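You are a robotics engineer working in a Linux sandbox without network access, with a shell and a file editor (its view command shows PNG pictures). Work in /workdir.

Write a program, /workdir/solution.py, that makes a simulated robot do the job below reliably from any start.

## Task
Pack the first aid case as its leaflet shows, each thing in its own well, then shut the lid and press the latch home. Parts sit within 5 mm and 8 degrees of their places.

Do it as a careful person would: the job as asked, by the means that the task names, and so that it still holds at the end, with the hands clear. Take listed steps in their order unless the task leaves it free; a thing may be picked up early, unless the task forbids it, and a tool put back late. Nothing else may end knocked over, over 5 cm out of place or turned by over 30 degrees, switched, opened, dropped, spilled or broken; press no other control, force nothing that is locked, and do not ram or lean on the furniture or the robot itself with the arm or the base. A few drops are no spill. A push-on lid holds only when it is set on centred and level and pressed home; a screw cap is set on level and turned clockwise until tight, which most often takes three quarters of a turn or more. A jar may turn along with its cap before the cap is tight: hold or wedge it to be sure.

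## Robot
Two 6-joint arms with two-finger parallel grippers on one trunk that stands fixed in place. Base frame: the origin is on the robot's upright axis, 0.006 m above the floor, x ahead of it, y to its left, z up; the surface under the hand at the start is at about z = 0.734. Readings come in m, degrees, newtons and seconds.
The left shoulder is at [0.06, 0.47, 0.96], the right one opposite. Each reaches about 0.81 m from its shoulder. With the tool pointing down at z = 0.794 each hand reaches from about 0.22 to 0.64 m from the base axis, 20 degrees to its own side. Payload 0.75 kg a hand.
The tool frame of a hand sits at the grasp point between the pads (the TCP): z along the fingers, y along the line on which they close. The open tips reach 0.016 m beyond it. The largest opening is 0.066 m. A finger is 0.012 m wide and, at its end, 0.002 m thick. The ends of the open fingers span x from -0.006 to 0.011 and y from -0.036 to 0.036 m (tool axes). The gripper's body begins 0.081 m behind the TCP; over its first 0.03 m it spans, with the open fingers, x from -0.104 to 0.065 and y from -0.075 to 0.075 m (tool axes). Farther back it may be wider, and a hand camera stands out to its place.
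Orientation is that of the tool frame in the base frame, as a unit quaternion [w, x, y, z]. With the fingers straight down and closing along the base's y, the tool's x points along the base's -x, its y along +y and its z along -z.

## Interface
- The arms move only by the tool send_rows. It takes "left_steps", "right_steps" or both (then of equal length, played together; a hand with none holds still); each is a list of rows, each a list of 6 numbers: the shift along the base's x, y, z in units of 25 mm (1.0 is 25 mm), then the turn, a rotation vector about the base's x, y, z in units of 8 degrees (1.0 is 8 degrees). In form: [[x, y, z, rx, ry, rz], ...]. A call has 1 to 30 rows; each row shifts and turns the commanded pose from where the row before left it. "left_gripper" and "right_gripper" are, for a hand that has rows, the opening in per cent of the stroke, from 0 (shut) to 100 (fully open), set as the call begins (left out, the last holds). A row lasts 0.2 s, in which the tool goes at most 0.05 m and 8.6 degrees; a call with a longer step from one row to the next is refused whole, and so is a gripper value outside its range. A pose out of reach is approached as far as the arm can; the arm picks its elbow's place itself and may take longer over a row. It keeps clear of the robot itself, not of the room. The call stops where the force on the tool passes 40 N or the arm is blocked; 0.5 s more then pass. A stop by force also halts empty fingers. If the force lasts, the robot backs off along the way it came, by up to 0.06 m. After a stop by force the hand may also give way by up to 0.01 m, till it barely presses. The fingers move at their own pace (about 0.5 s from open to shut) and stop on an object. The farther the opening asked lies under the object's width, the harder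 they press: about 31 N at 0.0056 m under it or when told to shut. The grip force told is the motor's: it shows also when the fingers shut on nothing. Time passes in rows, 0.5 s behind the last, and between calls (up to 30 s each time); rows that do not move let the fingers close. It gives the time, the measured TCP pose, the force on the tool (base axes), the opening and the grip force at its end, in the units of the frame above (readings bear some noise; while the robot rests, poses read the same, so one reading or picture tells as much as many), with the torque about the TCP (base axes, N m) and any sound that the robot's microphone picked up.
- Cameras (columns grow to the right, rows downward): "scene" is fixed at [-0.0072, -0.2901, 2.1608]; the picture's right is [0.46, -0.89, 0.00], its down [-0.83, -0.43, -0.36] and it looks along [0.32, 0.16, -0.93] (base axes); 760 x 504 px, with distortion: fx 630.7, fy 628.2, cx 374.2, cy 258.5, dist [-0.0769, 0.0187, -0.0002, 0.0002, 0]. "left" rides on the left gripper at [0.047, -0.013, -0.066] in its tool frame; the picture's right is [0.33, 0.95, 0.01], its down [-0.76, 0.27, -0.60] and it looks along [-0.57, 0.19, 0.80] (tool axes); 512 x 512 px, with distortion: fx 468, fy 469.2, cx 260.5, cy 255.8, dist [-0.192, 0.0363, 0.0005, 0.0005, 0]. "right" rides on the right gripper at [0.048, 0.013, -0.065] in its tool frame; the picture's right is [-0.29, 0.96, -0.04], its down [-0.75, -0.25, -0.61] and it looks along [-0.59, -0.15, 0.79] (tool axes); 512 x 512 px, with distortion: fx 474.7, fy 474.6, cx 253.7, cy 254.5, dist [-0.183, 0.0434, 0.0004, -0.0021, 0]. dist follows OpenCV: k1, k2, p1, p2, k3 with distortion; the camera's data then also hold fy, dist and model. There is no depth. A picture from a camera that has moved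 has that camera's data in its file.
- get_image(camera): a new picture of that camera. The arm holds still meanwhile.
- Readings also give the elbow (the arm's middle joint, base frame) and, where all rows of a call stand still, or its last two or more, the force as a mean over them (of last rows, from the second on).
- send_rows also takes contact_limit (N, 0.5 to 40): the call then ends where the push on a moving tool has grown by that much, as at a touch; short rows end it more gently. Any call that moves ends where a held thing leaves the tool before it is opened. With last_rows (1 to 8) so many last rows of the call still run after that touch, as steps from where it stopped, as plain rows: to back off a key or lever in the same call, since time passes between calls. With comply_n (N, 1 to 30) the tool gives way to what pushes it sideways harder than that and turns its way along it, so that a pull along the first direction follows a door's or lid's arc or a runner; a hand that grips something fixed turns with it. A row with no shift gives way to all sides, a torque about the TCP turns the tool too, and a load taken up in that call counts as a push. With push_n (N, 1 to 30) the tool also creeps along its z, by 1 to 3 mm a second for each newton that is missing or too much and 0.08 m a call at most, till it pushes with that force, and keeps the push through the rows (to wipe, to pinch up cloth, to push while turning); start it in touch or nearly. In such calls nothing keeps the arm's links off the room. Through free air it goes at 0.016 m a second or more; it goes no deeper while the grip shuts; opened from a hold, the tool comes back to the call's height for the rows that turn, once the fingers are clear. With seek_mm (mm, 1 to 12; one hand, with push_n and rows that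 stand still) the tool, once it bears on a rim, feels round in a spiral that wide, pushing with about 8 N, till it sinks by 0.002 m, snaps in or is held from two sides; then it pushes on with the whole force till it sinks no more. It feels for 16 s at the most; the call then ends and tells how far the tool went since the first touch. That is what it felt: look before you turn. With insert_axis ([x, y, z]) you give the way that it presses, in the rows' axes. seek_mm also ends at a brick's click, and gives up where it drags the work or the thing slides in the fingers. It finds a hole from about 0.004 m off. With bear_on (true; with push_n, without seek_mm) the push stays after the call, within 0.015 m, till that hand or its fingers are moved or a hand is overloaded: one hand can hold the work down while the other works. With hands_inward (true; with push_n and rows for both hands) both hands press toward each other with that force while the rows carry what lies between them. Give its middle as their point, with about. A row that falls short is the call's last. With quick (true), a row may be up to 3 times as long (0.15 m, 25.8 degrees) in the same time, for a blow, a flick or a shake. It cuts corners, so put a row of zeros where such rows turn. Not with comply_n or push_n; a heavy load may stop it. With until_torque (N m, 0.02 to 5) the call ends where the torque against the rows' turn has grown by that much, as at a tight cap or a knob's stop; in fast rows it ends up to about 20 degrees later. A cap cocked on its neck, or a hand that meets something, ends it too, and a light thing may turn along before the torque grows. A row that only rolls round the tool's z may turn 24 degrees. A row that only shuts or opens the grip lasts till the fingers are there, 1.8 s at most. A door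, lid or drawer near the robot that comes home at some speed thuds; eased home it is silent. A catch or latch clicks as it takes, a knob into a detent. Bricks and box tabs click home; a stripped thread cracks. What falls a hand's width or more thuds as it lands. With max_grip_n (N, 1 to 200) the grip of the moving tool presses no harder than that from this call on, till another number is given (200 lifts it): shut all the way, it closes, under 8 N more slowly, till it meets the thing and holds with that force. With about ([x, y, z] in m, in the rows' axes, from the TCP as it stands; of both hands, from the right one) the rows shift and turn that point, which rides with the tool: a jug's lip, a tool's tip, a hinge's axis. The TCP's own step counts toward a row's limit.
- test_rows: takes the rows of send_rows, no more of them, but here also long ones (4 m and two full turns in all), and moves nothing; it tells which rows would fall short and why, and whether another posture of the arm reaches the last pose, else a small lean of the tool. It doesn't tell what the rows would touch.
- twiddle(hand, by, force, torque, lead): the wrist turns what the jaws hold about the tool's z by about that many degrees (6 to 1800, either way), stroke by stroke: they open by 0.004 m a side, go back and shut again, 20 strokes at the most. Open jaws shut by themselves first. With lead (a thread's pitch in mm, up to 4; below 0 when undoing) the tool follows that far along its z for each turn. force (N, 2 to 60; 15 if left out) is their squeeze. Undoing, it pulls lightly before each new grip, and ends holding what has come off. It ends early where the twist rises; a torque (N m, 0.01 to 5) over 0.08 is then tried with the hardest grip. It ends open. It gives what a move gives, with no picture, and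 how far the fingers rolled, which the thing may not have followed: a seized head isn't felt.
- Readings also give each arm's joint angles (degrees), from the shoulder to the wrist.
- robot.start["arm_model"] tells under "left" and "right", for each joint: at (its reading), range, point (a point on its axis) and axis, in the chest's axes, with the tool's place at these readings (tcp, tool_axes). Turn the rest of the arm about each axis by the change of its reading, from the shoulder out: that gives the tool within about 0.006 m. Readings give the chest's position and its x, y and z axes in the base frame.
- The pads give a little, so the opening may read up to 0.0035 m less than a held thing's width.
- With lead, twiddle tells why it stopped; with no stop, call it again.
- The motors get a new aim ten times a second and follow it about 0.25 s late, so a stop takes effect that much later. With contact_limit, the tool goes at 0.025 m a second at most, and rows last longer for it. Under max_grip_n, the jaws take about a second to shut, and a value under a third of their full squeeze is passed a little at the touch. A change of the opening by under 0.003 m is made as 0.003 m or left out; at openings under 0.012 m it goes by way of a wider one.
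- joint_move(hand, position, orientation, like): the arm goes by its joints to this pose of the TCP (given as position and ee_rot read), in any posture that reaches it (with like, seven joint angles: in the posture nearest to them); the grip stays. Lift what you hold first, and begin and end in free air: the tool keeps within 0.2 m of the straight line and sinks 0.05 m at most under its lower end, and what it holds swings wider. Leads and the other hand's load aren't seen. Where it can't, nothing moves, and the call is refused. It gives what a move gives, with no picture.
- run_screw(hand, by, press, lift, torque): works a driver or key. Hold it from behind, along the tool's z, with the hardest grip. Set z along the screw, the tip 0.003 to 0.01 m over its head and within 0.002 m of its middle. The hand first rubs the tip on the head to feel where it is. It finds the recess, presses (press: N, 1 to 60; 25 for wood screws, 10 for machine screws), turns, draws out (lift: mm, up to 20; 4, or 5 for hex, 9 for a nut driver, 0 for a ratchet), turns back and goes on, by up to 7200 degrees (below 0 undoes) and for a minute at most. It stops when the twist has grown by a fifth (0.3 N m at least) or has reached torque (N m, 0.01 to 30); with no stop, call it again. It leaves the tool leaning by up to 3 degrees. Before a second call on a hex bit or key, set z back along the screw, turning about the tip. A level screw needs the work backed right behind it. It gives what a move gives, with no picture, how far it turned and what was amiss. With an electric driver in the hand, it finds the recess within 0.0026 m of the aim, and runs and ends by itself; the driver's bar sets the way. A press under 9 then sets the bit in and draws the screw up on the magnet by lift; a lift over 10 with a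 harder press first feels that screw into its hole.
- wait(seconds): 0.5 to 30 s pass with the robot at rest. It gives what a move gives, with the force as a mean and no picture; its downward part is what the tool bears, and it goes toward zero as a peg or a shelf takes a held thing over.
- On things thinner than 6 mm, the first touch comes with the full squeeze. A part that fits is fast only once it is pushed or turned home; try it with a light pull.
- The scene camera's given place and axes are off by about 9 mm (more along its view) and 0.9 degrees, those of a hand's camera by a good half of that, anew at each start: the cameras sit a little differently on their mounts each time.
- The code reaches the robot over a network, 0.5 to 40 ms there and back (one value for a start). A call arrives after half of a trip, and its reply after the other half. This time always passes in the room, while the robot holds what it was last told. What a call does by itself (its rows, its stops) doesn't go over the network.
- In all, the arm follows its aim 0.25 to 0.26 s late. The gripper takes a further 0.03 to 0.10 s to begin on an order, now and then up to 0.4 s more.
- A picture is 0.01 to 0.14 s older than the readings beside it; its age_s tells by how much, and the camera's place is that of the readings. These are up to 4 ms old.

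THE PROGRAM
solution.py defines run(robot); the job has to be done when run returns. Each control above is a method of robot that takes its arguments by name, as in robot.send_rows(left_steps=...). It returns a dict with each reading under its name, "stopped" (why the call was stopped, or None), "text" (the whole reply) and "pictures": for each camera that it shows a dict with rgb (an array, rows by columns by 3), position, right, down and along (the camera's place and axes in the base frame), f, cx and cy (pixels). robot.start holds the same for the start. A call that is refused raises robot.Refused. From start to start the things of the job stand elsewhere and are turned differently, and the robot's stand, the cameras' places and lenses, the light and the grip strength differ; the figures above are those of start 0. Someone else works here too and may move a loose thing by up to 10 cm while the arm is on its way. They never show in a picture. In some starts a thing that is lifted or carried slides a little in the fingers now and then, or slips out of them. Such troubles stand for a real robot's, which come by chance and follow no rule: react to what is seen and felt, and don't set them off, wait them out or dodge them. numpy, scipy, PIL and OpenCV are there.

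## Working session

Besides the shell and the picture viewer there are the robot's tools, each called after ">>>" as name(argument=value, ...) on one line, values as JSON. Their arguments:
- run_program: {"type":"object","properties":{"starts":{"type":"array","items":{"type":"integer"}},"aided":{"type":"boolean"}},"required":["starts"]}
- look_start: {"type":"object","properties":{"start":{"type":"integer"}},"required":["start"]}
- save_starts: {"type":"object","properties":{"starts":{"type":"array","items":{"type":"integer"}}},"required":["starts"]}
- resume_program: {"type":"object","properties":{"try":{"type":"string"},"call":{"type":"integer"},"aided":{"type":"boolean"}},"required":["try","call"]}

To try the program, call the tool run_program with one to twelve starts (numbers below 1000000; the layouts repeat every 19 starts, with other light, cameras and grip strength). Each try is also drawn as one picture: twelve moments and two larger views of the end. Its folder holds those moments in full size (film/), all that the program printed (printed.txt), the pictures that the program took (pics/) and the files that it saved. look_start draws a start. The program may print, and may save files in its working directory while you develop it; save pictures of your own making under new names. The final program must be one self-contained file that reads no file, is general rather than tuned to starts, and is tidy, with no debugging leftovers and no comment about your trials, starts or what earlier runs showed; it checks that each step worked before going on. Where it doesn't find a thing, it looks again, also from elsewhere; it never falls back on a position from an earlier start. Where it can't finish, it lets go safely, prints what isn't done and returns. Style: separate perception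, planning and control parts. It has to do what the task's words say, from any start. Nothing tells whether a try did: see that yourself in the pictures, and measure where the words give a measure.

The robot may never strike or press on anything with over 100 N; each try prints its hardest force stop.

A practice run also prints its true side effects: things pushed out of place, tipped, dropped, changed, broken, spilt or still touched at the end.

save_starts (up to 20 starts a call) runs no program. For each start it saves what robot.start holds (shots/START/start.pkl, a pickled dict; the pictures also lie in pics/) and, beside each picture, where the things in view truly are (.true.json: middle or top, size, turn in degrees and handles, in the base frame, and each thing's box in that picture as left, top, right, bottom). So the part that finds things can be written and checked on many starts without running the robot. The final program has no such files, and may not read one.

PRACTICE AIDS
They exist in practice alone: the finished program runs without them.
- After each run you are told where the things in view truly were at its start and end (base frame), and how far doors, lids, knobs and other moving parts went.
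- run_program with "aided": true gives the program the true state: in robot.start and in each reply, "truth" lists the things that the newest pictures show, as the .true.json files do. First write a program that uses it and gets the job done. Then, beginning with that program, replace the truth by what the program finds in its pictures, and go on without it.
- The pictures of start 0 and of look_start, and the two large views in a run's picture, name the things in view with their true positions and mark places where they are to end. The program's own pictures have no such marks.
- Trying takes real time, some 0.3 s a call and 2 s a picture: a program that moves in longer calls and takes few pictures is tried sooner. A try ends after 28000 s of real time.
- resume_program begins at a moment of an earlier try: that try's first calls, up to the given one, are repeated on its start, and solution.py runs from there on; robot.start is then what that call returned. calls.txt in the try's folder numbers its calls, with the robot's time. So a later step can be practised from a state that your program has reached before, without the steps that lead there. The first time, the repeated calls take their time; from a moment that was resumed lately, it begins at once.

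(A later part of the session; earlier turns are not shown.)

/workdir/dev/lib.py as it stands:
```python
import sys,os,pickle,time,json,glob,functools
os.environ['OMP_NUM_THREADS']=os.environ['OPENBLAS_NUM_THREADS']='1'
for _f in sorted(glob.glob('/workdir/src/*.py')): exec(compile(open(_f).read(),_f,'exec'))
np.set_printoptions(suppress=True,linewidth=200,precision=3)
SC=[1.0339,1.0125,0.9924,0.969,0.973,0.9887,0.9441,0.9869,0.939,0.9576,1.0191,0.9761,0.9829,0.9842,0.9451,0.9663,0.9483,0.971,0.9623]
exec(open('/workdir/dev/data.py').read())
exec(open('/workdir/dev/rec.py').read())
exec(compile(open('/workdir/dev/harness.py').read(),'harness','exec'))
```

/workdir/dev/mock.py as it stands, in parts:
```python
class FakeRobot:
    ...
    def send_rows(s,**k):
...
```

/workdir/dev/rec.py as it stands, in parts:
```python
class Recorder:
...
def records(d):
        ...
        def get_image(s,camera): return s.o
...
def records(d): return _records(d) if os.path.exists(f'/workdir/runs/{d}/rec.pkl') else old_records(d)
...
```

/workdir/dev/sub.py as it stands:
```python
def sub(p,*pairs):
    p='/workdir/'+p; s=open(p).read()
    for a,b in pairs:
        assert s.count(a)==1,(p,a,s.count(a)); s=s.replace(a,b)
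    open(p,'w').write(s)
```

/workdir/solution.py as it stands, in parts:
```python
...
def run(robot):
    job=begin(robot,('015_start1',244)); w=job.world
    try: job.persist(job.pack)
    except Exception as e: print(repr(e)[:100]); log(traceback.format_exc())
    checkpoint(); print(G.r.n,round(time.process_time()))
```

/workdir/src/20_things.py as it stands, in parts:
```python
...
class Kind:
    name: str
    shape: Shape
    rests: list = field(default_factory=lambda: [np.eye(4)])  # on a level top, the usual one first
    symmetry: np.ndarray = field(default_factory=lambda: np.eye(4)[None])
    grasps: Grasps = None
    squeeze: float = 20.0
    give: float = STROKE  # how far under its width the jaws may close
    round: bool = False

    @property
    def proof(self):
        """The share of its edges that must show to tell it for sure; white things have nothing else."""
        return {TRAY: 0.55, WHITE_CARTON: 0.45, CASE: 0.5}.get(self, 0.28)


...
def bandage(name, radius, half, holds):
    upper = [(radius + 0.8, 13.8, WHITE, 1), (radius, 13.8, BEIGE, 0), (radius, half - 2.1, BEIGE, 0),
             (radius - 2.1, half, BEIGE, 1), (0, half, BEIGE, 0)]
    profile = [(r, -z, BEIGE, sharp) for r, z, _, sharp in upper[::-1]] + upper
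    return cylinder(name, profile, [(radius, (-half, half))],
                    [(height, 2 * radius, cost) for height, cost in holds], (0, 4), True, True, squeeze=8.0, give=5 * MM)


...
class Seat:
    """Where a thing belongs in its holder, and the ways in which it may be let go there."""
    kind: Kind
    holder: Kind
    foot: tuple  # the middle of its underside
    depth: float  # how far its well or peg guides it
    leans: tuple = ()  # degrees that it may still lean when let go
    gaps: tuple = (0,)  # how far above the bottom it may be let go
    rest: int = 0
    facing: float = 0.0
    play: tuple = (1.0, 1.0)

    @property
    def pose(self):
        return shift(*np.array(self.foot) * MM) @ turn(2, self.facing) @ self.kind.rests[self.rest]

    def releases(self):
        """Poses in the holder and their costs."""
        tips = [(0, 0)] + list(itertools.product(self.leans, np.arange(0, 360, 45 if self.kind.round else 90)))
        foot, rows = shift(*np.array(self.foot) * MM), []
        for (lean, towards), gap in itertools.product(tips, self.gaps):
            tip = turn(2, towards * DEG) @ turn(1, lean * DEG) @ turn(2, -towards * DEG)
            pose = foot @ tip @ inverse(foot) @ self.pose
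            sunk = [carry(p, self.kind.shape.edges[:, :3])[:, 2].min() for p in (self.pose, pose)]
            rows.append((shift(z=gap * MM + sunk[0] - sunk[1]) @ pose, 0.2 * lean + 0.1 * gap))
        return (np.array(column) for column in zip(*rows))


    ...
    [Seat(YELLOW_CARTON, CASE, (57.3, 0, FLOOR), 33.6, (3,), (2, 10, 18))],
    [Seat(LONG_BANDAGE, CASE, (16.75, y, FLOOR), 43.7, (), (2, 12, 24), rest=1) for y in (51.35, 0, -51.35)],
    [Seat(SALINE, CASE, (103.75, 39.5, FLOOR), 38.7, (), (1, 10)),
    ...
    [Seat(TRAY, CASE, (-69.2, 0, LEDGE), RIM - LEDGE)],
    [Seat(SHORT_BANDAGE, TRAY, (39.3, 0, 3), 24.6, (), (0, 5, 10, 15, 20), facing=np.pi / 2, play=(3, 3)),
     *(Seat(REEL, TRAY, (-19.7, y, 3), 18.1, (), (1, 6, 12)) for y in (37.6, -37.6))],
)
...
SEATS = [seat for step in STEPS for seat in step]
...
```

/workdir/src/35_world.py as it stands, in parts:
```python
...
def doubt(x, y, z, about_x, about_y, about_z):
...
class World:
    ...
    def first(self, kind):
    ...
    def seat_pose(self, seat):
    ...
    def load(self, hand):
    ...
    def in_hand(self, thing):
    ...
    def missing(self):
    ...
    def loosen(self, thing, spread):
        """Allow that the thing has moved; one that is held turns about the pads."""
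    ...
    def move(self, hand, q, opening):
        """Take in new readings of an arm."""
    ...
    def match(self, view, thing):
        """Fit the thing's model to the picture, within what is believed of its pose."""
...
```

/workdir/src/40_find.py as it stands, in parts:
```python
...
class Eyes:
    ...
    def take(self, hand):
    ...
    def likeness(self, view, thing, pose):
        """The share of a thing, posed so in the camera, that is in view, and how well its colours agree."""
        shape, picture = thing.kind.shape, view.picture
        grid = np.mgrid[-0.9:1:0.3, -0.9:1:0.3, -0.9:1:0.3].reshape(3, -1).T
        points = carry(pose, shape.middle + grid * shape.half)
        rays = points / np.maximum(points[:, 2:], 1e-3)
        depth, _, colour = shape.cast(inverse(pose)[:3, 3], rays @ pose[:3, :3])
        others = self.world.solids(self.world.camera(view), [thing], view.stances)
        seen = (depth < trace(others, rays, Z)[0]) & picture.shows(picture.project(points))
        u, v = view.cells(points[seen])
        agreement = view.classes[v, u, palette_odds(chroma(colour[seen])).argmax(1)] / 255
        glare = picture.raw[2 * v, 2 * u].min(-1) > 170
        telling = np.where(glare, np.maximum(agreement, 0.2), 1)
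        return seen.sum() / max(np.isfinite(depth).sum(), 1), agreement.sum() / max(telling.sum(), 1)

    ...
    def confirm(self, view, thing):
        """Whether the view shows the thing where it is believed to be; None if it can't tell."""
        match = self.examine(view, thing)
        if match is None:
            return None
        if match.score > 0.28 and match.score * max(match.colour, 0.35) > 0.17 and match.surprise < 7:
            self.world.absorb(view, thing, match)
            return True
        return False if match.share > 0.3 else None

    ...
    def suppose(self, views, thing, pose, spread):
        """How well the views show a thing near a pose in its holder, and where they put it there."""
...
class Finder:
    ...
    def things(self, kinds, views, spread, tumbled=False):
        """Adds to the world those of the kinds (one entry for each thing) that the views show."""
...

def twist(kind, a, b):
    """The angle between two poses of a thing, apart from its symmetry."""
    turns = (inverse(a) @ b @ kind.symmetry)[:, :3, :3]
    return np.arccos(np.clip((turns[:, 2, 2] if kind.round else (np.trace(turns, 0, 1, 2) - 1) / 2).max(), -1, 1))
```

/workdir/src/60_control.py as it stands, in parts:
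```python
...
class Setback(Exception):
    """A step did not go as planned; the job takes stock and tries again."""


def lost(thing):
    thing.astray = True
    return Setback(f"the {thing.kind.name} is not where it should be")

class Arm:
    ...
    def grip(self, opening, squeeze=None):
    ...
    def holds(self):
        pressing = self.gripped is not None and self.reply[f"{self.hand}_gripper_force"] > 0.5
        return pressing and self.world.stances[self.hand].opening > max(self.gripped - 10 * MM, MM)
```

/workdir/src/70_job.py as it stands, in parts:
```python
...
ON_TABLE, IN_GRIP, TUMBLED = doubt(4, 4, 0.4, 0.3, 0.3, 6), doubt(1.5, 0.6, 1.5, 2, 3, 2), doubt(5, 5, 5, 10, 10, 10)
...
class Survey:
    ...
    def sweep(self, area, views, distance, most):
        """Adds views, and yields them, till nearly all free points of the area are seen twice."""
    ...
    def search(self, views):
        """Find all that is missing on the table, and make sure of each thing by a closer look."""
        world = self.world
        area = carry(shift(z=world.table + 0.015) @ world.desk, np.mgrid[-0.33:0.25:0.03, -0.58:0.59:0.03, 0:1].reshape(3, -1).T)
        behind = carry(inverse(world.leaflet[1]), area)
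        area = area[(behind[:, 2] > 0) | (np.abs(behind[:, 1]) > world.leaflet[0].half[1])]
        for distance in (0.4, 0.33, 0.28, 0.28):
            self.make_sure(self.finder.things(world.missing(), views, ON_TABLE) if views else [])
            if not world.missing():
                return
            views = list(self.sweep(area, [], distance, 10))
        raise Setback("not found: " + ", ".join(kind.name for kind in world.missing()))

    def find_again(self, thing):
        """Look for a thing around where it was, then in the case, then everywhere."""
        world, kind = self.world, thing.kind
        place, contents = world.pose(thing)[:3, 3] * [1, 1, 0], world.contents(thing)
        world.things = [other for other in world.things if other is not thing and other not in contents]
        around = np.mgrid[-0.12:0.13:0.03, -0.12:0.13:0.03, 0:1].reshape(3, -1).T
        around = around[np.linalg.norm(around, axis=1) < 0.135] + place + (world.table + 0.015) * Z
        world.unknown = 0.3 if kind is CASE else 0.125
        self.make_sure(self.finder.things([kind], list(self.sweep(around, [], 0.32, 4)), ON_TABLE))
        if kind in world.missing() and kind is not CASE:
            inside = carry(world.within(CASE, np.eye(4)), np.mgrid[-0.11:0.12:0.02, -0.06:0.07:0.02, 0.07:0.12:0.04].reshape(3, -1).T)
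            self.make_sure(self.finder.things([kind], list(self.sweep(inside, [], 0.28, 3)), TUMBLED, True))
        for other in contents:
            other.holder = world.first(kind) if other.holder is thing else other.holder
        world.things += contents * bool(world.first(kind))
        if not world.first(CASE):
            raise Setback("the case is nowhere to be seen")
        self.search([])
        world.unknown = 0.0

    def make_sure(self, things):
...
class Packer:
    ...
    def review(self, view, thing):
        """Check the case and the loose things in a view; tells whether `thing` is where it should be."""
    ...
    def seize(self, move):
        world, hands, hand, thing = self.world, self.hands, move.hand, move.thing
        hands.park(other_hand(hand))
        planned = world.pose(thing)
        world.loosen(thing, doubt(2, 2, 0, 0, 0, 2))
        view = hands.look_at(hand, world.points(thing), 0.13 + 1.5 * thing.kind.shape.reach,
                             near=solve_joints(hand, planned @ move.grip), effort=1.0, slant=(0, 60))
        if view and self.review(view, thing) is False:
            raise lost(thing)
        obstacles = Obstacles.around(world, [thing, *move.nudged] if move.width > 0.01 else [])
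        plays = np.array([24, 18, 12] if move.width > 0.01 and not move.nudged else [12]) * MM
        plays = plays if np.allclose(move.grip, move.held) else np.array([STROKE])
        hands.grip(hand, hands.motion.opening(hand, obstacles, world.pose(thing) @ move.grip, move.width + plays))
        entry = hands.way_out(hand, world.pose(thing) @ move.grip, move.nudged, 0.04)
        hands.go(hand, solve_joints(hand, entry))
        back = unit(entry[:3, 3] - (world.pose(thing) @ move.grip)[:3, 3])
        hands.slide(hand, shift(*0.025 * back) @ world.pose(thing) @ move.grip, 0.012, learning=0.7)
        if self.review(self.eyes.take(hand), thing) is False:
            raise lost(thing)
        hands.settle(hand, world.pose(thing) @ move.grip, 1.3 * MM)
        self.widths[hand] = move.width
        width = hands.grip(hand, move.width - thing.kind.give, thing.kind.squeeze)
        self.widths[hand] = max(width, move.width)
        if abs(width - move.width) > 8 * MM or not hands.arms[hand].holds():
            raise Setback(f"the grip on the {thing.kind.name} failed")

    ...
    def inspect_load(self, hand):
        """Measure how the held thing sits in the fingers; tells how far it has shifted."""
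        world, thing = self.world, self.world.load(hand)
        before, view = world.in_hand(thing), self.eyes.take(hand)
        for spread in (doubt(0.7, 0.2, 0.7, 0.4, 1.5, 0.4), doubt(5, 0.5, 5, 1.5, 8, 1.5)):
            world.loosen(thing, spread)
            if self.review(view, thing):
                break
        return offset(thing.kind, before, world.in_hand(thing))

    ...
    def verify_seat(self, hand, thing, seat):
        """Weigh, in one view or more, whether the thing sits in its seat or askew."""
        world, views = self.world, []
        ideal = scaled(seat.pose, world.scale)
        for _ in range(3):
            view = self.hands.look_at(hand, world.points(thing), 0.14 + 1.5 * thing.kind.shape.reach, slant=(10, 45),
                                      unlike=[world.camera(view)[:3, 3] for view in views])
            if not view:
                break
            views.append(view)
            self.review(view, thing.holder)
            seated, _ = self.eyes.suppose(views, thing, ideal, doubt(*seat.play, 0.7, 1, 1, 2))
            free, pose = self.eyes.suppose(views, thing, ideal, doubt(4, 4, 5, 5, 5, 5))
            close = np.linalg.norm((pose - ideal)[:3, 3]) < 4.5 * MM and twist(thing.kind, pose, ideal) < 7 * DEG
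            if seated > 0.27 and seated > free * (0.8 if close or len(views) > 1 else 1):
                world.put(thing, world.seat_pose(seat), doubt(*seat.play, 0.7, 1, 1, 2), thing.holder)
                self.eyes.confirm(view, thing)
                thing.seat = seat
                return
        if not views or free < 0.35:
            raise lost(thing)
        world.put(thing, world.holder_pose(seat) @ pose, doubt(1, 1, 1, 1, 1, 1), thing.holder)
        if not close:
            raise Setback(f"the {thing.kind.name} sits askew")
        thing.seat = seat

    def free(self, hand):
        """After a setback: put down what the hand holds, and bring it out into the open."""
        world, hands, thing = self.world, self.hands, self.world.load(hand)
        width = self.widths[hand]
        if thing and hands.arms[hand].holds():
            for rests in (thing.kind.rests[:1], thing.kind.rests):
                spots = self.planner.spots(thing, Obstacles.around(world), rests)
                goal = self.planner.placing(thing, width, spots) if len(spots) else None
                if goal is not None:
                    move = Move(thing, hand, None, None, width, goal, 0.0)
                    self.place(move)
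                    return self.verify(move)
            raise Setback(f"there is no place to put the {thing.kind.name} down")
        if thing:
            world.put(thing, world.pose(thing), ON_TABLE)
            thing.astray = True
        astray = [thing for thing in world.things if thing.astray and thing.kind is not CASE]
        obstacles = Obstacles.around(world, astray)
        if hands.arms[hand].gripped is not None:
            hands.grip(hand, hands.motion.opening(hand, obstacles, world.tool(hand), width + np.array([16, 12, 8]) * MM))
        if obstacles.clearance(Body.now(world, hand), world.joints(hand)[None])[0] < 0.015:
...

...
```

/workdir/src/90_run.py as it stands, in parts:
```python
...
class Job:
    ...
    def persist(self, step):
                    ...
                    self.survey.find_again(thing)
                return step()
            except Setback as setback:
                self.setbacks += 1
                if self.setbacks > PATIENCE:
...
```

View /workdir/tmp/show.png

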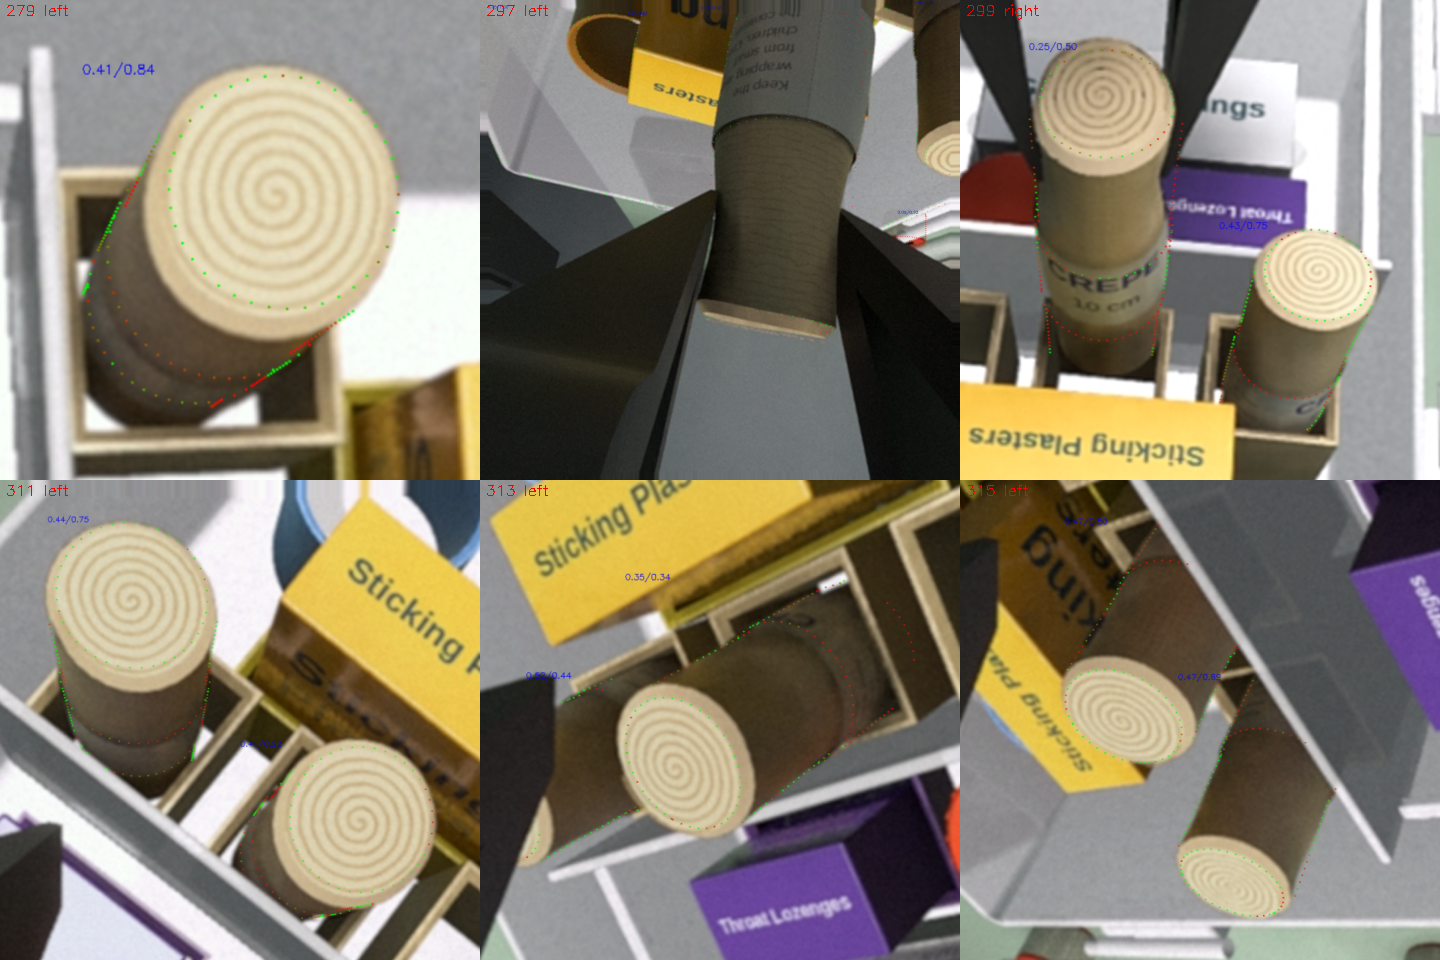

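```bash
cd /workdir; python3 - <<'E'
exec(open('dev/sub.py').read())
sub('src/40_find.py',("""        glare = picture.raw[2 * v, 2 * u].min(-1) > 170
        telling = np.where(glare, np.maximum(agreement, 0.2), 1)
""","""        rgb = picture.raw[2 * v, 2 * u]
        telling = np.where((rgb.min(-1) > 170) | (rgb.max(-1) < 80), np.maximum(agreement, 0.2), 1)  # glare and deep shade
"""),("""        if match.score > 0.28 and match.score * max(match.colour, 0.35) > 0.17 and match.surprise < 7:
""","""        mark = match.score * np.clip(match.colour / 0.6, 0.58, 1)
        if mark > (0.2 if thing.holder in HANDS else 0.28) and match.surprise < 7:
"""))
sub('src/20_things.py',("play: tuple = (1.0, 1.0)","play: tuple = (1, 1, 0.7, 1, 1, 2)  # mm and degrees"),
("(2, 12, 24), rest=1) for","(2, 12, 24), rest=1, play=(1.5, 1.5, 1, 3, 3, 2))\n     for"),("play=(3, 3)","play=(3, 3, 1, 1, 1, 4)"),
("18.1, (), (1, 6, 12)) for","18.1, (), (1, 6, 12)) for"))
sub('src/70_job.py',("""            seated, _ = self.eyes.suppose(views, thing, ideal, doubt(*seat.play, 0.7, 1, 1, 2))
""","""            seated, _ = self.eyes.suppose(views, thing, ideal, doubt(*seat.play))
"""),("""            close = np.linalg.norm((pose - ideal)[:3, 3]) < 4.5 * MM and twist(thing.kind, pose, ideal) < 7 * DEG
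""","""            close = sits(thing.kind, pose, ideal)
"""),("doubt(*seat.play, 0.7, 1, 1, 2), thing.holder)","doubt(*seat.play), thing.holder)"),
("if not views or free < 0.35:","if not views or free < (0.25 if close else 0.35):"),
("""            self.make_sure(self.finder.things([kind], list(self.sweep(inside, [], 0.28, 3)), TUMBLED, True))
""","""            self.make_sure(self.finder.things([kind], list(self.sweep(inside, [], 0.28, 3)), TUMBLED, True))
            for found, seat in itertools.product(world.all(kind), SEATS):
                if seat.kind is kind and not found.seat and sits(kind, world.pose(found), world.seat_pose(seat)):
                    world.put(found, world.pose(found), doubt(*seat.play), world.first(seat.holder))
                    found.seat = seat
"""),
("""for kind in world.missing()))
""","""for kind in world.missing()), 10)
"""))
sub('src/40_find.py',('''def twist(kind''','''def sits(kind, pose, ideal):
    return np.linalg.norm((pose - ideal)[:3, 3]) < 4.5 * MM and twist(kind, pose, ideal) < 7 * DEG


def twist(kind'''))
sub('src/60_control.py',('''takes stock and tries again."""
''','''takes stock and tries again."""

    def __init__(self, reason, gravity=1):
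        super().__init__(reason)
        self.gravity = gravity
'''))
sub('src/90_run.py',("self.setbacks += 1","self.setbacks += setback.gravity"),("""                return step()
""","""                self.survey.search([])
                return step()
"""))
E
ls runs/017_start1/ck; sed -i "s/('015_start1',244)/('017_start1',279)/" solution.py
```

```text
244.pkl
279.pkl
458.pkl
```

>>> resume_program(try="017_start1", call=279)

```text
start 1: the program ran to its end; ended at 1035 s after 199 calls; force stops 0; side effects: fa short is still touched; picture: runs/018_start1/film.png
truly, at the start (base frame, m): first aid case middle [0.46, -0.057, 0.784], turned -80.0 degrees; white dressing carton middle [0.505, -0.453, 0.754], turned 130.0 degrees; purple lozenge carton middle [0.364, 0.341, 0.761], turned -84.0 degrees; yellow plaster carton middle [0.547, 0.125, 0.775], turned 77.0 degrees; small saline bottle middle [0.421, 0.17, 0.795], turned 67.0 degrees; small antiseptic bottle middle [0.28, 0.094, 0.795], turned 39.0 degrees; red balm pot middle [0.525, -0.284, 0.758], turned 18.0 degrees; long crepe bandage middle [0.46, 0.305, 0.75]; long crepe bandage middle [0.26, 0.269, 0.75]; long crepe bandage middle [0.589, 0.304, 0.75]; lift out tray middle [0.401, -0.305, 0.75], turned -85.0 degrees; short crepe bandage middle [0.357, 0.263, 0.748]; plaster tape reel middle [0.565, -0.363, 0.749], turned -148.0 degrees; plaster tape reel middle [0.634, -0.154, 0.749], turned -99.0 degrees; case lid middle [0.601, -0.032, 0.907], turned to 110.0 degrees (shut 0.0, open 110.0); green latch middle [0.615, -0.029, 1.007], turned to 70.0 degrees (shut 0.0, open 80.0)
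truly, at the end (base frame, m): first aid case middle [0.404, -0.041, 0.784], turned -102.0 degrees; yellow plaster carton middle [0.39, -0.098, 0.78], turned 78.0 degrees; small saline bottle middle [0.416, -0.15, 0.8], turned 109.0 degrees; small antiseptic bottle middle [0.34, -0.134, 0.8], turned 53.0 degrees; long crepe bandage middle [0.45, -0.069, 0.79]; long crepe bandage middle [0.398, -0.054, 0.79]; long crepe bandage middle [0.348, -0.046, 0.79]; lift out tray middle [0.416, 0.028, 0.815], turned -102.0 degrees; short crepe bandage middle [0.356, 0.262, 0.748]; plaster tape reel middle [0.565, -0.363, 0.749], turned -148.0 degrees; plaster tape reel middle [0.634, -0.154, 0.749], turned -99.0 degrees; green plug middle [0.481, 0.599, 0.743], turned 144.0 degrees; green case handle middle [0.549, -0.075, 0.878], turned to 0.1 degrees (shut 0.0, open 90.0); case lid middle [0.544, -0.072, 0.907], turned to 110.0 degrees (shut 0.0, open 110.0); green latch middle [0.558, -0.075, 1.007], turned to 70.0 degrees (shut 0.0, open 80.0)
truly, parts that move: case lid turns from 0 (shut) to 110 (open) degrees: 110 at the start, 110 to 110 on the way, 110 at the end; green latch turns from 0 (shut) to 80 (open) degrees: 70 at the start, 70 to 70 on the way, 70 at the end; green case handle turns from 0 (shut) to 90 (open) degrees: 0 at the start, 0 to 0.1 on the way, 0.1 at the end
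Trying again: the long crepe bandage sits askew.
Trying again: the grip on the short crepe bandage failed.
Setback('the grip on the short crepe bandage failed')
478 34
```

```bash
cd /workdir; grep -E "MOVE|DONE|move . lower|release|witness shift|grip . (0.0|2)|suppose" runs/018_start1/log.txt | cut -c1-130
```

```text
[279] MOVE long l seat c4 grip (-5.3 0.0 -41.2 | -68.9 -0.0 -166.3) cpu 1
[289]  grip l 25.0 -> 25.1 2.2 
[299]  witness shift -0.1 -0.1 -0.1 | 0.2 -0.0 0.2
[304]  move l lower by 0.2 -0.2 -18.8 miss -1.0 -0.1 1.9 | -0.3 -0.0 -0.1 F [ 2. -1.  5.] w 0.0248  
[306]  move l lower by 1.0 0.8 -29.9 miss 0.5 -0.1 0.2 | -0.0 -0.2 0.3 F [ 4. -2.  4.] w 0.0248  
[306]  release at -0.1 0.7 2.2 0.2 tilt 37.2
[313]    suppose 1 0.27 1.7 -0.5 0.2 3.6
[313]    suppose 1 0.60 -5.5 3.0 0.4 3.5
[315]    suppose 2 0.23 2.2 -0.7 -0.6 4.0
[315]    suppose 2 0.41 -4.7 2.7 0.1 3.8
[317]    suppose 3 0.18 2.2 -0.4 0.9 4.2
[317]    suppose 3 0.47 -4.1 1.8 -1.0 3.9
[317] DONE long l seat c4 [-4.1 1.8 -1.0 / 3.9] Setback('the long crepe bandage sits askew')
[317] MOVE long l seat c1 grip (-5.1 -0.9 43.3 | -170.8 -14.9 -45.8) cpu 11
[325]  grip l 25.0 -> 24.5 1.9 
[335]  witness shift 3.7 -0.9 -1.0 | -1.2 -4.1 -0.2
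[338]  move l lower by -0.0 0.0 -20.1 miss 0.7 -0.2 1.9 | -0.1 -0.1 0.2 F [ 3. -3.  4.] w 0.0242  
[340]  move l lower by -1.1 -0.3 -29.7 miss -0.9 -0.7 0.9 | -0.1 0.1 -0.5 F [ 2. -2.  5.] w 0.0242  
[340]  release at 0.9 -0.9 2.9 0.1 tilt 29.9
[347]    suppose 1 0.48 -5.2 -4.4 -1.0 4.1
[347]    suppose 1 0.47 -5.9 -4.6 -6.1 2.9
[347] DONE long l seat c1 [-5.1 -4.4 -1.0 / 4.1] ''
[347] MOVE long l seat c6 grip (-10.3 0.0 -40.8 | 0.0 67.5 -0.0) cpu 16
[355]  grip l 25.0 -> 25.1 1.9 
[366]  witness shift 0.0 0.0 0.0 | 0.0 0.0 0.0
[367]  move l lower by 0.2 -0.0 -19.3 miss -2.3 -1.1 -1.3 | -0.0 0.2 -0.4 F [-3.  8.  5.] w 0.0248  
[369]  move l lower by 1.9 0.7 -16.9 miss -0.2 0.5 -0.8 | 0.4 0.1 -0.1 F [-4.  9.  5.] w 0.0248  
[369]  release at -0.7 -0.5 11.2 0.4 tilt 66.1
[374]    suppose 1 0.38 1.1 0.2 -0.3 3.1
[374]    suppose 1 0.37 0.5 0.3 -6.6 0.9
[374] DONE long l seat c6 [1.1 0.2 -0.3 / 3.1] ''
[374] MOVE sali l seat c1 grip (-4.6 3.9 52.9 | 144.5 -52.6 59.8) cpu 20
[391]  witness shift 0.0 0.0 0.0 | 0.0 0.0 0.0
[392]  move l lower by 0.3 0.6 -19.7 miss -0.9 0.8 -1.0 | 0.3 0.2 -0.3 F [-1.  0.  2.] w 0.0267  
[394]  move l lower by 0.9 -0.8 -22.8 miss -1.5 0.2 -0.1 | 0.2 0.1 -0.4 F [ 3. -4.  3.] w 0.0267  
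[394]  release at -0.0 -1.7 0.9 0.2 tilt 44.9
[399]    suppose 1 0.46 -0.3 -1.5 0.2 0.4
[399]    suppose 1 0.46 -0.3 -1.6 1.2 1.0
[399] DONE sali l seat c1 [-0.4 -1.6 0.1 / 0.2] ''
[399] MOVE anti r seat c1 grip (0.0 -4.6 55.0 | -114.9 -114.9 -22.9) cpu 24
[416]  witness shift 0.0 0.0 0.0 | 0.0 0.0 0.0
[420]  move r lower by 0.1 0.0 -19.8 miss 0.2 0.0 1.4 | 0.4 -0.2 -0.2 F [1. 2. 4.] w 0.0273  
[422]  move r lower by -0.4 -0.2 -25.6 miss -0.1 -0.3 1.4 | 0.3 -0.4 -0.4 F [1. 0. 3.] w 0.0273  
[422]  release at -0.0 0.2 2.4 0.5 tilt 22.4
[427]    suppose 1 0.53 0.1 0.2 -0.6 0.2
[427]    suppose 1 0.53 0.2 0.2 -1.3 0.4
[427] DONE anti r seat c1 [0.2 0.2 -0.6 / 0.2] ''
[427] MOVE tray r seat c1 grip (4.0 0.0 24.3 | 0.0 -165.0 0.0) cpu 28
[446]  witness shift -0.5 0.3 0.2 | 0.2 0.5 0.1
[448]  move r lower by 0.2 -0.0 -19.7 miss -0.3 -0.8 -1.3 | -0.2 0.1 -0.0 F [-1. -2.  3.] w 0.0019  
[450]  move r lower by 0.3 0.7 -16.4 miss -0.2 0.6 1.4 | 0.3 0.1 0.1 F [-0.  0.  4.] w 0.0019  
[450]  release at -0.6 -0.4 1.4 0.3 tilt 15.3
[456]    suppose 1 0.82 -0.4 -0.6 0.2 0.4
[456]    suppose 1 0.82 -0.5 -0.7 0.3 0.5
[456] DONE tray r seat c1 [-0.5 -0.8 0.3 / 0.5] ''
[456] MOVE short l seat c9 grip (-10.1 0.0 -22.7 | 127.3 -0.0 127.3) cpu 32
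[467]  grip l 23.0 -> 21.1 0.2 
[467] DONE short l seat c9 [-256.0 -108.2 -67.0 / 11.9] Setback('the grip on the short crepe bandage failed')
[469] MOVE short l seat c9 grip (-10.1 0.0 -22.7 | -127.3 -0.0 -127.3) cpu 33
[478]  grip l 23.0 -> 24.5 0.1 
[478] DONE short l seat c9 [-256.0 -108.1 -67.0 / 11.6] Setback('the grip on the short crepe bandage failed')
```

```bash
cd /workdir; sed -n '/^\[456\] MOVE/,$p' runs/018_start1/log.txt | head -16 | cut -c1-150;  python3 dev/show.py -s480 018_start1 313:long 347:long 374:long 463 472:short 476; grep -E "^\[(313|347)\]" runs/018_start1/log.txt; cat > tmp/r.py <<'E'
exec(open('/workdir/dev/lib.py').read())
d=sys.argv[1]; n=int(sys.argv[2]); want=list(map(int,sys.argv[3:]))
for name,kw,o in records(d):
    if name in('start','note'): continue
    n+=1
    if n in want: print(n,name,{k:(v if 'steps' not in k else len(v)) for k,v in kw.items()},o['text'][:600])
E
python3 tmp/r.py 018_start1 279 467 478
```

```text
[456] MOVE short l seat c9 grip (-10.1 0.0 -22.7 | 127.3 -0.0 127.3) cpu 32
[459] PIC l pick seize
[459]    short sc 0.62 col 1.00 sh 1.00 n 157 sur 1.4
[460]  grip l 52.0 -> 50.8 0.1 
[461]  move l seize by 30.4 -37.3 -44.7 miss -2.1 -0.6 0.9 | -0.0 -0.1 -0.1 F [1. 0. 5.] w 0.0508  
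[462]  move l seize by 2.1 0.6 -15.9 miss -0.6 -0.7 0.9 | 0.1 0.0 -0.2 F [-7.  3.  4.] w 0.0508  
[463] PIC l pick seize
[463]    short sc 0.61 col 0.99 sh 0.81 n 105 sur 1.3
[464]  move l settle by 0.5 0.3 -25.5 miss -1.5 0.6 -0.7 | 0.1 0.2 -0.1 F [-0.  0.  5.] w 0.0508  
[465]  move l settle by 1.5 -0.6 0.7 miss 1.8 -0.2 -0.5 | -0.2 -0.3 0.2 F [-6.  2. -4.] w 0.0508  
[466]  move l settle by -1.8 0.2 0.5 miss 0.8 0.1 1.3 | -0.1 -0.1 0.1 F [10. -6. -8.] w 0.0508  
[467]  grip l 23.0 -> 21.1 0.2 
[467] DONE short l seat c9 [-256.0 -108.2 -67.0 / 11.9] Setback('the grip on the short crepe bandage failed')
[468]  grip l 44.0 -> 44.0 0.1 
[469]  move l withdraw by 0.0 0.0 30.0 miss -0.1 0.2 -1.0 | 0.2 -0.1 0.0 F [-1.  1. -8.] w 0.044  
[469] MOVE short l seat c9 grip (-10.1 0.0 -22.7 | -127.3 -0.0 -127.3) cpu 33
[313] PIC l carry_out verify_seat
[313]    case sc 0.76 col 0.95 sh 0.38 n 600 sur 0.8
[313]    suppose 1 0.27 1.7 -0.5 0.2 3.6
[313]    suppose 1 0.60 -5.5 3.0 0.4 3.5
[347] PIC l carry_out verify_seat
[347]    case sc 0.78 col 0.98 sh 0.41 n 600 sur 0.7
[347]    suppose 1 0.48 -5.2 -4.4 -1.0 4.1
[347]    suppose 1 0.47 -5.9 -4.6 -6.1 2.9
[347]    long sc 0.48 col 0.90 sh 0.91 n 111 sur 4.9
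[347] DONE long l seat c1 [-5.1 -4.4 -1.0 / 4.1] ''
[347] MOVE long l seat c6 grip (-10.3 0.0 -40.8 | 0.0 67.5 -0.0) cpu 16
467 send_rows {'left_steps': 1, 'left_gripper': 34.867934779500885, 'max_grip_n': 8.0} clock: 1018.9
left_position: [0.3758, 0.2538, 0.7616]
left_ee_rot: [0.006, 0.179, 0.984, -0.008]
left_force: [6.9, -4.4, -8.2]
left_mean force: [7.99, -4.73, -6.46]
left_ft_torque: [-0.15, -0.15, 0.04]
left_width: 0.0211
left_gripper_force: 0.2
left_joint angles: [34.1, 28.0, 0.0, 113.7, 0.9, 37.2, 12.8]
left_elbow: [0.22, 0.361, 1.1971]
right_position: [0.2997, -0.4201, 1.1881]
right_ee_rot: [0.047, -0.164, 0.984, -0.039]
right_force: [7.8, 3.4, 4.3]
right_mean force: [7.17, 3.29, 5.06]
right_ft_torque: [0.02, -0.27, -0.01]
right_width: 0.066
right_gripper_force: 0.2
right_joint angles: [15.9
478 send_rows {'left_steps': 1, 'left_gripper': 34.865713498868764, 'max_grip_n': 8.0} clock: 1035.0
left_position: [0.3756, 0.2523, 0.7591]
left_ee_rot: [0.006, 0.177, 0.984, -0.007]
left_force: [0.4, -0.3, 3.4]
left_mean force: [0.89, -0.37, 3.76]
left_ft_torque: [0.1, 0.05, -0.04]
left_width: 0.0245
left_gripper_force: 0.1
left_joint angles: [34.3, 28.5, 0.0, 113.5, 0.8, 37.1, 13.3]
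left_elbow: [0.2209, 0.36, 1.1949]
right_position: [0.2996, -0.4201, 1.1881]
right_ee_rot: [0.047, -0.164, 0.984, -0.039]
right_force: [7.3, 3.6, 4.7]
right_mean force: [7.35, 3.02, 5.02]
right_ft_torque: [-0.01, -0.32, -0.02]
right_width: 0.066
right_gripper_force: 0.0
right_joint angles: [15.9, 
```

View /workdir/tmp/show.png

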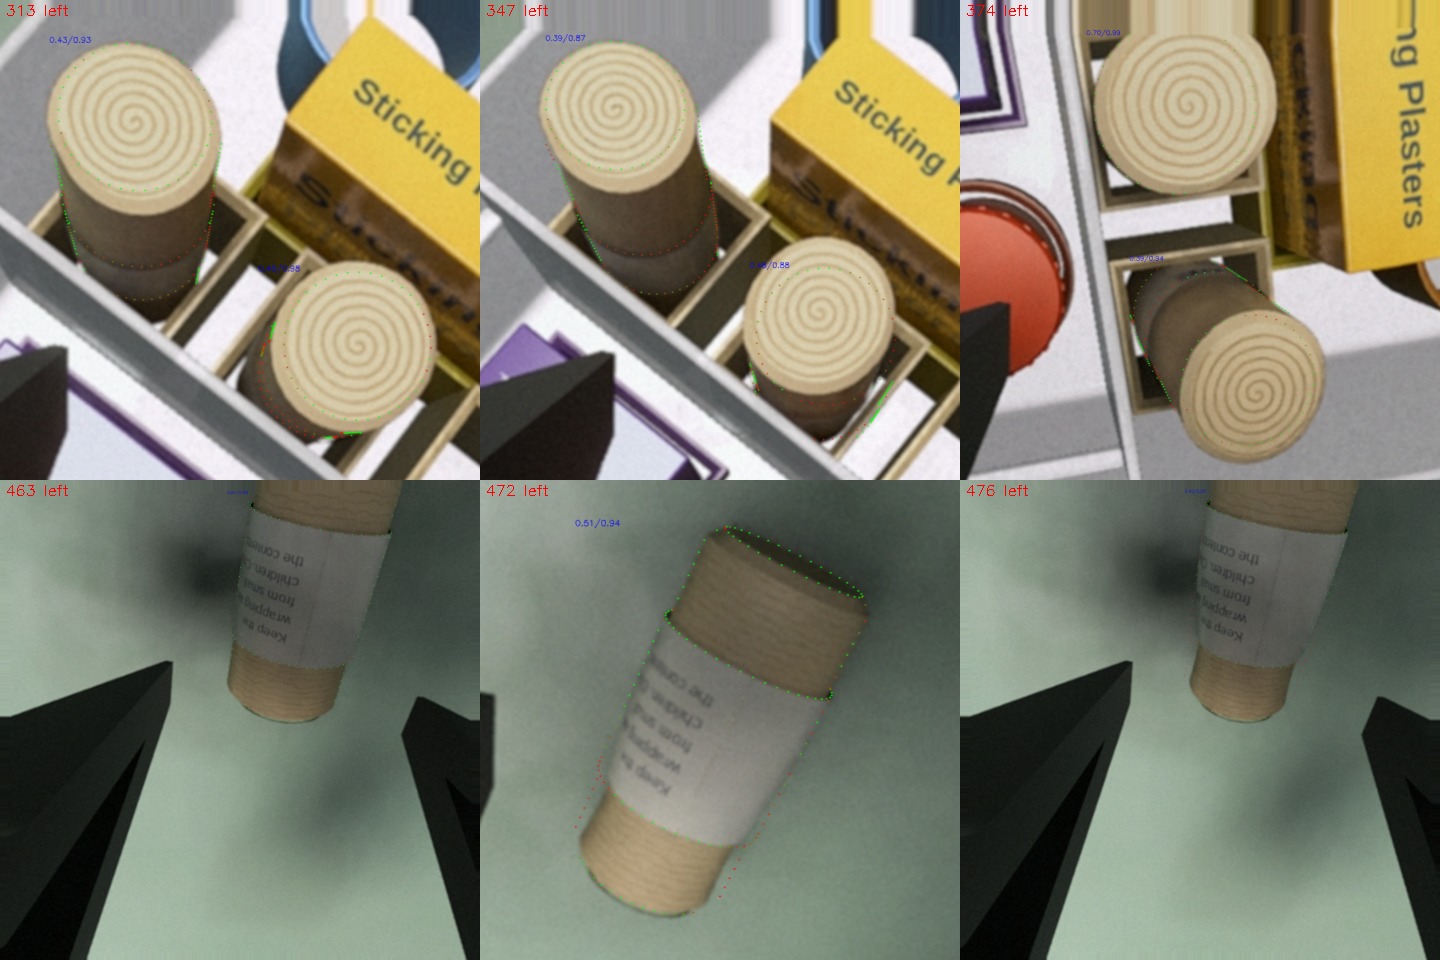

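```bash
cd /workdir; cat runs/01*/log.txt | grep " grip . " | awk '{d=$4-$6; if ($4>0 && (d>0.5||d<-0.5)) print}' | head; cat runs/01*/log.txt | grep -c " grip . "; cp solution.py tmp/stub.py; cat > solution.py <<'E'
def run(robot):
    z=[[0]*6]
    def show(t,o): print(t,o['clock'],o['left_width'],o['left_gripper_force'],o['stopped'])
    show('shut 2',robot.send_rows(left_steps=z,left_gripper=0,max_grip_n=2))
    for k in range(2): show('wait',robot.wait(seconds=1+9*k))
    show('up',robot.send_rows(left_steps=[[0,0,.4,0,0,0]]*5))
    show('wait',robot.wait(seconds=30))
    show('down',robot.send_rows(left_steps=[[0,0,-.4,0,0,0]]*5))
    show('open',robot.send_rows(left_steps=z,left_gripper=70))
    show('along',robot.send_rows(left_steps=[[-.3,.11,0,0,0,0]]*5))
    show('shut 1.2',robot.send_rows(left_steps=z,left_gripper=0,max_grip_n=1.2))
    for k in range(2): show('wait',robot.wait(seconds=1+9*k))
    show('up',robot.send_rows(left_steps=[[0,0,.4,0,0,0]]*5))
    o=robot.get_image(camera='left'); print([t for t in o['truth'] if 'short' in t['name']])
    o=robot.get_image(camera='scene'); print([t for t in o['truth'] if 'long' in t['name']])
E
```

```text
[290]  grip l 66.0 -> 65.4 0.0 
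[293]  grip l 54.0 -> 54.6 0.1 
[406]  grip l 52.6 -> 53.6 0.1 
[435]  grip r 52.6 -> 53.6 0.0 
[461]  grip r 14.5 -> 13.9 0.0 
[378]  grip l 52.6 -> 53.9 0.0 
[403]  grip r 52.6 -> 53.6 0.1 
[430]  grip r 14.5 -> 13.9 0.1 
[460]  grip l 52.0 -> 50.8 0.1 
[467]  grip l 23.0 -> 21.1 0.2 
115
```

>>> resume_program(try="018_start1", call=466, aided=true)

```text
start 1: the program ran to its end; ended at 1085 s after 14 calls; force stops 0; side effects: fa short is still touched; picture: runs/019_start1/film.png
truly, at the start (base frame, m): first aid case middle [0.46, -0.057, 0.784], turned -80.0 degrees; white dressing carton middle [0.505, -0.453, 0.754], turned 130.0 degrees; purple lozenge carton middle [0.364, 0.341, 0.761], turned -84.0 degrees; yellow plaster carton middle [0.547, 0.125, 0.775], turned 77.0 degrees; small saline bottle middle [0.421, 0.17, 0.795], turned 67.0 degrees; small antiseptic bottle middle [0.28, 0.094, 0.795], turned 39.0 degrees; red balm pot middle [0.525, -0.284, 0.758], turned 18.0 degrees; long crepe bandage middle [0.46, 0.305, 0.75]; long crepe bandage middle [0.26, 0.269, 0.75]; long crepe bandage middle [0.589, 0.304, 0.75]; lift out tray middle [0.401, -0.305, 0.75], turned -85.0 degrees; short crepe bandage middle [0.357, 0.263, 0.748]; plaster tape reel middle [0.565, -0.363, 0.749], turned -148.0 degrees; plaster tape reel middle [0.634, -0.154, 0.749], turned -99.0 degrees; case lid middle [0.601, -0.032, 0.907], turned to 110.0 degrees (shut 0.0, open 110.0); green latch middle [0.615, -0.029, 1.007], turned to 70.0 degrees (shut 0.0, open 80.0)
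truly, at the end (base frame, m): first aid case middle [0.404, -0.041, 0.784], turned -102.0 degrees; yellow plaster carton middle [0.39, -0.098, 0.78], turned 78.0 degrees; small saline bottle middle [0.416, -0.15, 0.8], turned 109.0 degrees; small antiseptic bottle middle [0.34, -0.134, 0.8], turned 53.0 degrees; long crepe bandage middle [0.45, -0.069, 0.79]; long crepe bandage middle [0.398, -0.054, 0.79]; long crepe bandage middle [0.348, -0.046, 0.79]; lift out tray middle [0.416, 0.028, 0.815], turned -102.0 degrees; short crepe bandage middle [0.362, 0.26, 0.79]; plaster tape reel middle [0.565, -0.363, 0.749], turned -148.0 degrees; plaster tape reel middle [0.634, -0.154, 0.749], turned -99.0 degrees; green plug middle [0.481, 0.599, 0.743], turned 144.0 degrees; green case handle middle [0.549, -0.075, 0.878], turned to 0.1 degrees (shut 0.0, open 90.0); case lid middle [0.544, -0.072, 0.907], turned to 110.0 degrees (shut 0.0, open 110.0)
truly, parts that move: case lid turns from 0 (shut) to 110 (open) degrees: 110 at the start, 110 to 110 on the way, 110 at the end; green latch turns from 0 (shut) to 80 (open) degrees: 70 at the start, 70 to 70 on the way, 70 at the end; green case handle turns from 0 (shut) to 90 (open) degrees: 0 at the start, 0 to 0.1 on the way, 0.1 at the end
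shut 2 1019.7 0.0124 1.3 None
wait 1021.2 0.0124 1.6 None
wait 1031.8 0.0121 1.6 None
up 1033.3 0.0121 1.3 None
wait 1063.8 0.0121 1.0 None
down 1065.4 0.0121 1.4 None
open 1066.3 0.0462 0.0 None
along 1067.9 0.0462 0.1 None
shut 1.2 1070.8 0.013 0.7 None
wait 1072.3 0.0087 2.6 None
wait 1082.9 0.0087 3.2 None
up 1084.4 0.0087 3.0 None
[{'name': 'short crepe bandage', 'centre': [0.362, 0.26, 0.79], 'corners': [[0.333, 0.265, 0.791], [0.387, 0.241, 0.785], [0.393, 0.258, 0.786], [0.336, 0.274, 0.789]], 'top_z': 0.81}]
[{'name': 'long crepe bandage', 'centre': [0.45, -0.069, 0.79], 'corners': [[0.436, -0.077, 0.763], [0.448, -0.085, 0.742], [0.464, -0.06, 0.752], [0.453, -0.052, 0.806]], 'top_z': 0.839}, {'name': 'long crepe bandage', 'centre': [0.398, -0.054, 0.79], 'corners': [[0.383, -0.061, 0.763], [0.412, -0.064, 0.763], [0.413, -0.046, 0.838], [0.386, -0.043, 0.838]], 'top_z': 0.839}, {'name': 'long crepe bandage', 'centre': [0.348, -0.046, 0.79], 'corners': [[0.333, -0.052, 0.752], [0.343, -0.062, 0.752], [0.363, -0.04, 0.752], [0.353, -0.031, 0.752]], 'top_z': 0.84}]
```

```bash
cd /workdir; python3 - <<'E'
exec(open('dev/sub.py').read())
sub('src/20_things.py',("""    give: float = STROKE  # how far under its width the jaws may close
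""","""    bites: tuple = (STROKE,)  # how far under its width the jaws close, step by step, till they press
"""),("True, True, squeeze=8.0, give=5 * MM)","True, True,\n                    bites=(5 * MM, 8.5 * MM, 12 * MM))"),("play=(1.5, 1.5, 1, 3, 3, 2)","play=(2.2, 2.2, 1, 3, 3, 2)"),
('''    def releases(self):''','''    def takes(self, pose, ideal):
        """Whether a thing at this pose can only be in the seat."""
        miss = (pose - ideal)[:3, 3] / MM
        return (np.hypot(*miss[:2]) < 2 + 2.5 * self.play[0] and abs(miss[2]) < 2.5 + 0.15 * self.depth
                and twist(self.kind, pose, ideal) < (3 + 2 * max(self.play[3:])) * DEG)

    def releases(self):'''))
sub('src/40_find.py',('''def sits(kind, pose, ideal):
    return np.linalg.norm((pose - ideal)[:3, 3]) < 4.5 * MM and twist(kind, pose, ideal) < 7 * DEG


''',''))
sub('src/60_control.py',("""        pressing = self.gripped is not None and self.reply[f"{self.hand}_gripper_force"] > 0.5
        return pressing and self.world.stances[self.hand].opening > max(self.gripped - 10 * MM, MM)
""","""        return self.gripped is not None and self.world.stances[self.hand].opening > max(self.gripped - 10 * MM, MM)

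    def presses(self):
        return self.reply[f"{self.hand}_gripper_force"] > 0.7
"""))
sub('src/70_job.py',("close = sits(thing.kind, pose, ideal)","close = seat.takes(pose, ideal)"),("sits(kind, world.pose(found)","seat.takes(world.pose(found)"),
("""        width = hands.grip(hand, move.width - thing.kind.give, thing.kind.squeeze)
""","""        for bite in thing.kind.bites:
            width = hands.grip(hand, move.width - bite, thing.kind.squeeze)
            if hands.arms[hand].presses():
                break
"""),("if abs(width - move.width) > 8 * MM or not hands.arms[hand].holds():","if not max(move.width - 16 * MM, MM) < width < move.width + 8 * MM:"),
("""        world, thing = self.world, self.world.load(hand)
        before, view = world.in_hand(thing), self.eyes.take(hand)
        for spread in (doubt(0.7, 0.2, 0.7, 0.4, 1.5, 0.4), doubt(5, 0.5, 5, 1.5, 8, 1.5)):
            world.loosen(thing, spread)
            if self.review(view, thing):
                break
""","""        world, arm, thing = self.world, self.hands.arms[hand], self.world.load(hand)
        before, view = world.in_hand(thing), self.eyes.take(hand)
        for spread in (doubt(0.7, 0.2, 0.7, 0.4, 1.5, 0.4), doubt(5, 0.5, 5, 1.5, 8, 1.5)):
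            world.loosen(thing, spread)
            if seen := self.review(view, thing):
                break
        if not arm.holds() or not (seen or arm.presses()):
            world.put(thing, world.pose(thing), ON_TABLE)
            raise lost(thing)
"""),("""        if thing and hands.arms[hand].holds():
""","""        if thing:
            self.inspect_load(hand)
"""),("""        if thing:
            world.put(thing, world.pose(thing), ON_TABLE)
            thing.astray = True
""",""))
E
cp tmp/stub.py solution.py; sed -i "s/('017_start1',279)/('018_start1',456)/" solution.py
```

```text
(no output)
```

>>> resume_program(try="018_start1", call=456)

```text
start 1: the program ran to its end; ended at 1154 s after 86 calls; force stops 0; side effects: none; picture: runs/020_start1/film.png
truly, at the start (base frame, m): first aid case middle [0.46, -0.057, 0.784], turned -80.0 degrees; white dressing carton middle [0.505, -0.453, 0.754], turned 130.0 degrees; purple lozenge carton middle [0.364, 0.341, 0.761], turned -84.0 degrees; yellow plaster carton middle [0.547, 0.125, 0.775], turned 77.0 degrees; small saline bottle middle [0.421, 0.17, 0.795], turned 67.0 degrees; small antiseptic bottle middle [0.28, 0.094, 0.795], turned 39.0 degrees; red balm pot middle [0.525, -0.284, 0.758], turned 18.0 degrees; long crepe bandage middle [0.46, 0.305, 0.75]; long crepe bandage middle [0.26, 0.269, 0.75]; long crepe bandage middle [0.589, 0.304, 0.75]; lift out tray middle [0.401, -0.305, 0.75], turned -85.0 degrees; short crepe bandage middle [0.357, 0.263, 0.748]; plaster tape reel middle [0.565, -0.363, 0.749], turned -148.0 degrees; plaster tape reel middle [0.634, -0.154, 0.749], turned -99.0 degrees; case lid middle [0.601, -0.032, 0.907], turned to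 110.0 degrees (shut 0.0, open 110.0); green latch middle [0.615, -0.029, 1.007], turned to 70.0 degrees (shut 0.0, open 80.0)
truly, at the end (base frame, m): first aid case middle [0.404, -0.041, 0.784], turned -102.0 degrees; yellow plaster carton middle [0.39, -0.098, 0.78], turned 78.0 degrees; small antiseptic bottle middle [0.34, -0.134, 0.8], turned 53.0 degrees; long crepe bandage middle [0.45, -0.069, 0.79]; long crepe bandage middle [0.398, -0.054, 0.79]; long crepe bandage middle [0.348, -0.046, 0.79]; lift out tray middle [0.416, 0.028, 0.815], turned -102.0 degrees; short crepe bandage middle [0.404, -0.007, 0.817]; plaster tape reel middle [0.457, 0.04, 0.818], turned 158.0 degrees; plaster tape reel middle [0.382, 0.055, 0.818], turned -74.0 degrees; case lid middle [0.544, -0.072, 0.907], turned to 110.0 degrees (shut 0.0, open 110.0); green case handle middle [0.549, -0.075, 0.878], turned to 0.1 degrees (shut 0.0, open 90.0); green latch middle [0.558, -0.075, 1.007], turned to 70.0 degrees (shut 0.0, open 80.0)
truly, parts that move: case lid turns from 0 (shut) to 110 (open) degrees: 110 at the start, 110 to 110 on the way, 110 at the end; green latch turns from 0 (shut) to 80 (open) degrees: 70 at the start, 70 to 70 on the way, 70 at the end; green case handle turns from 0 (shut) to 90 (open) degrees: 0 at the start, 0 to 0.1 on the way, 0.1 at the end
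542 13
```

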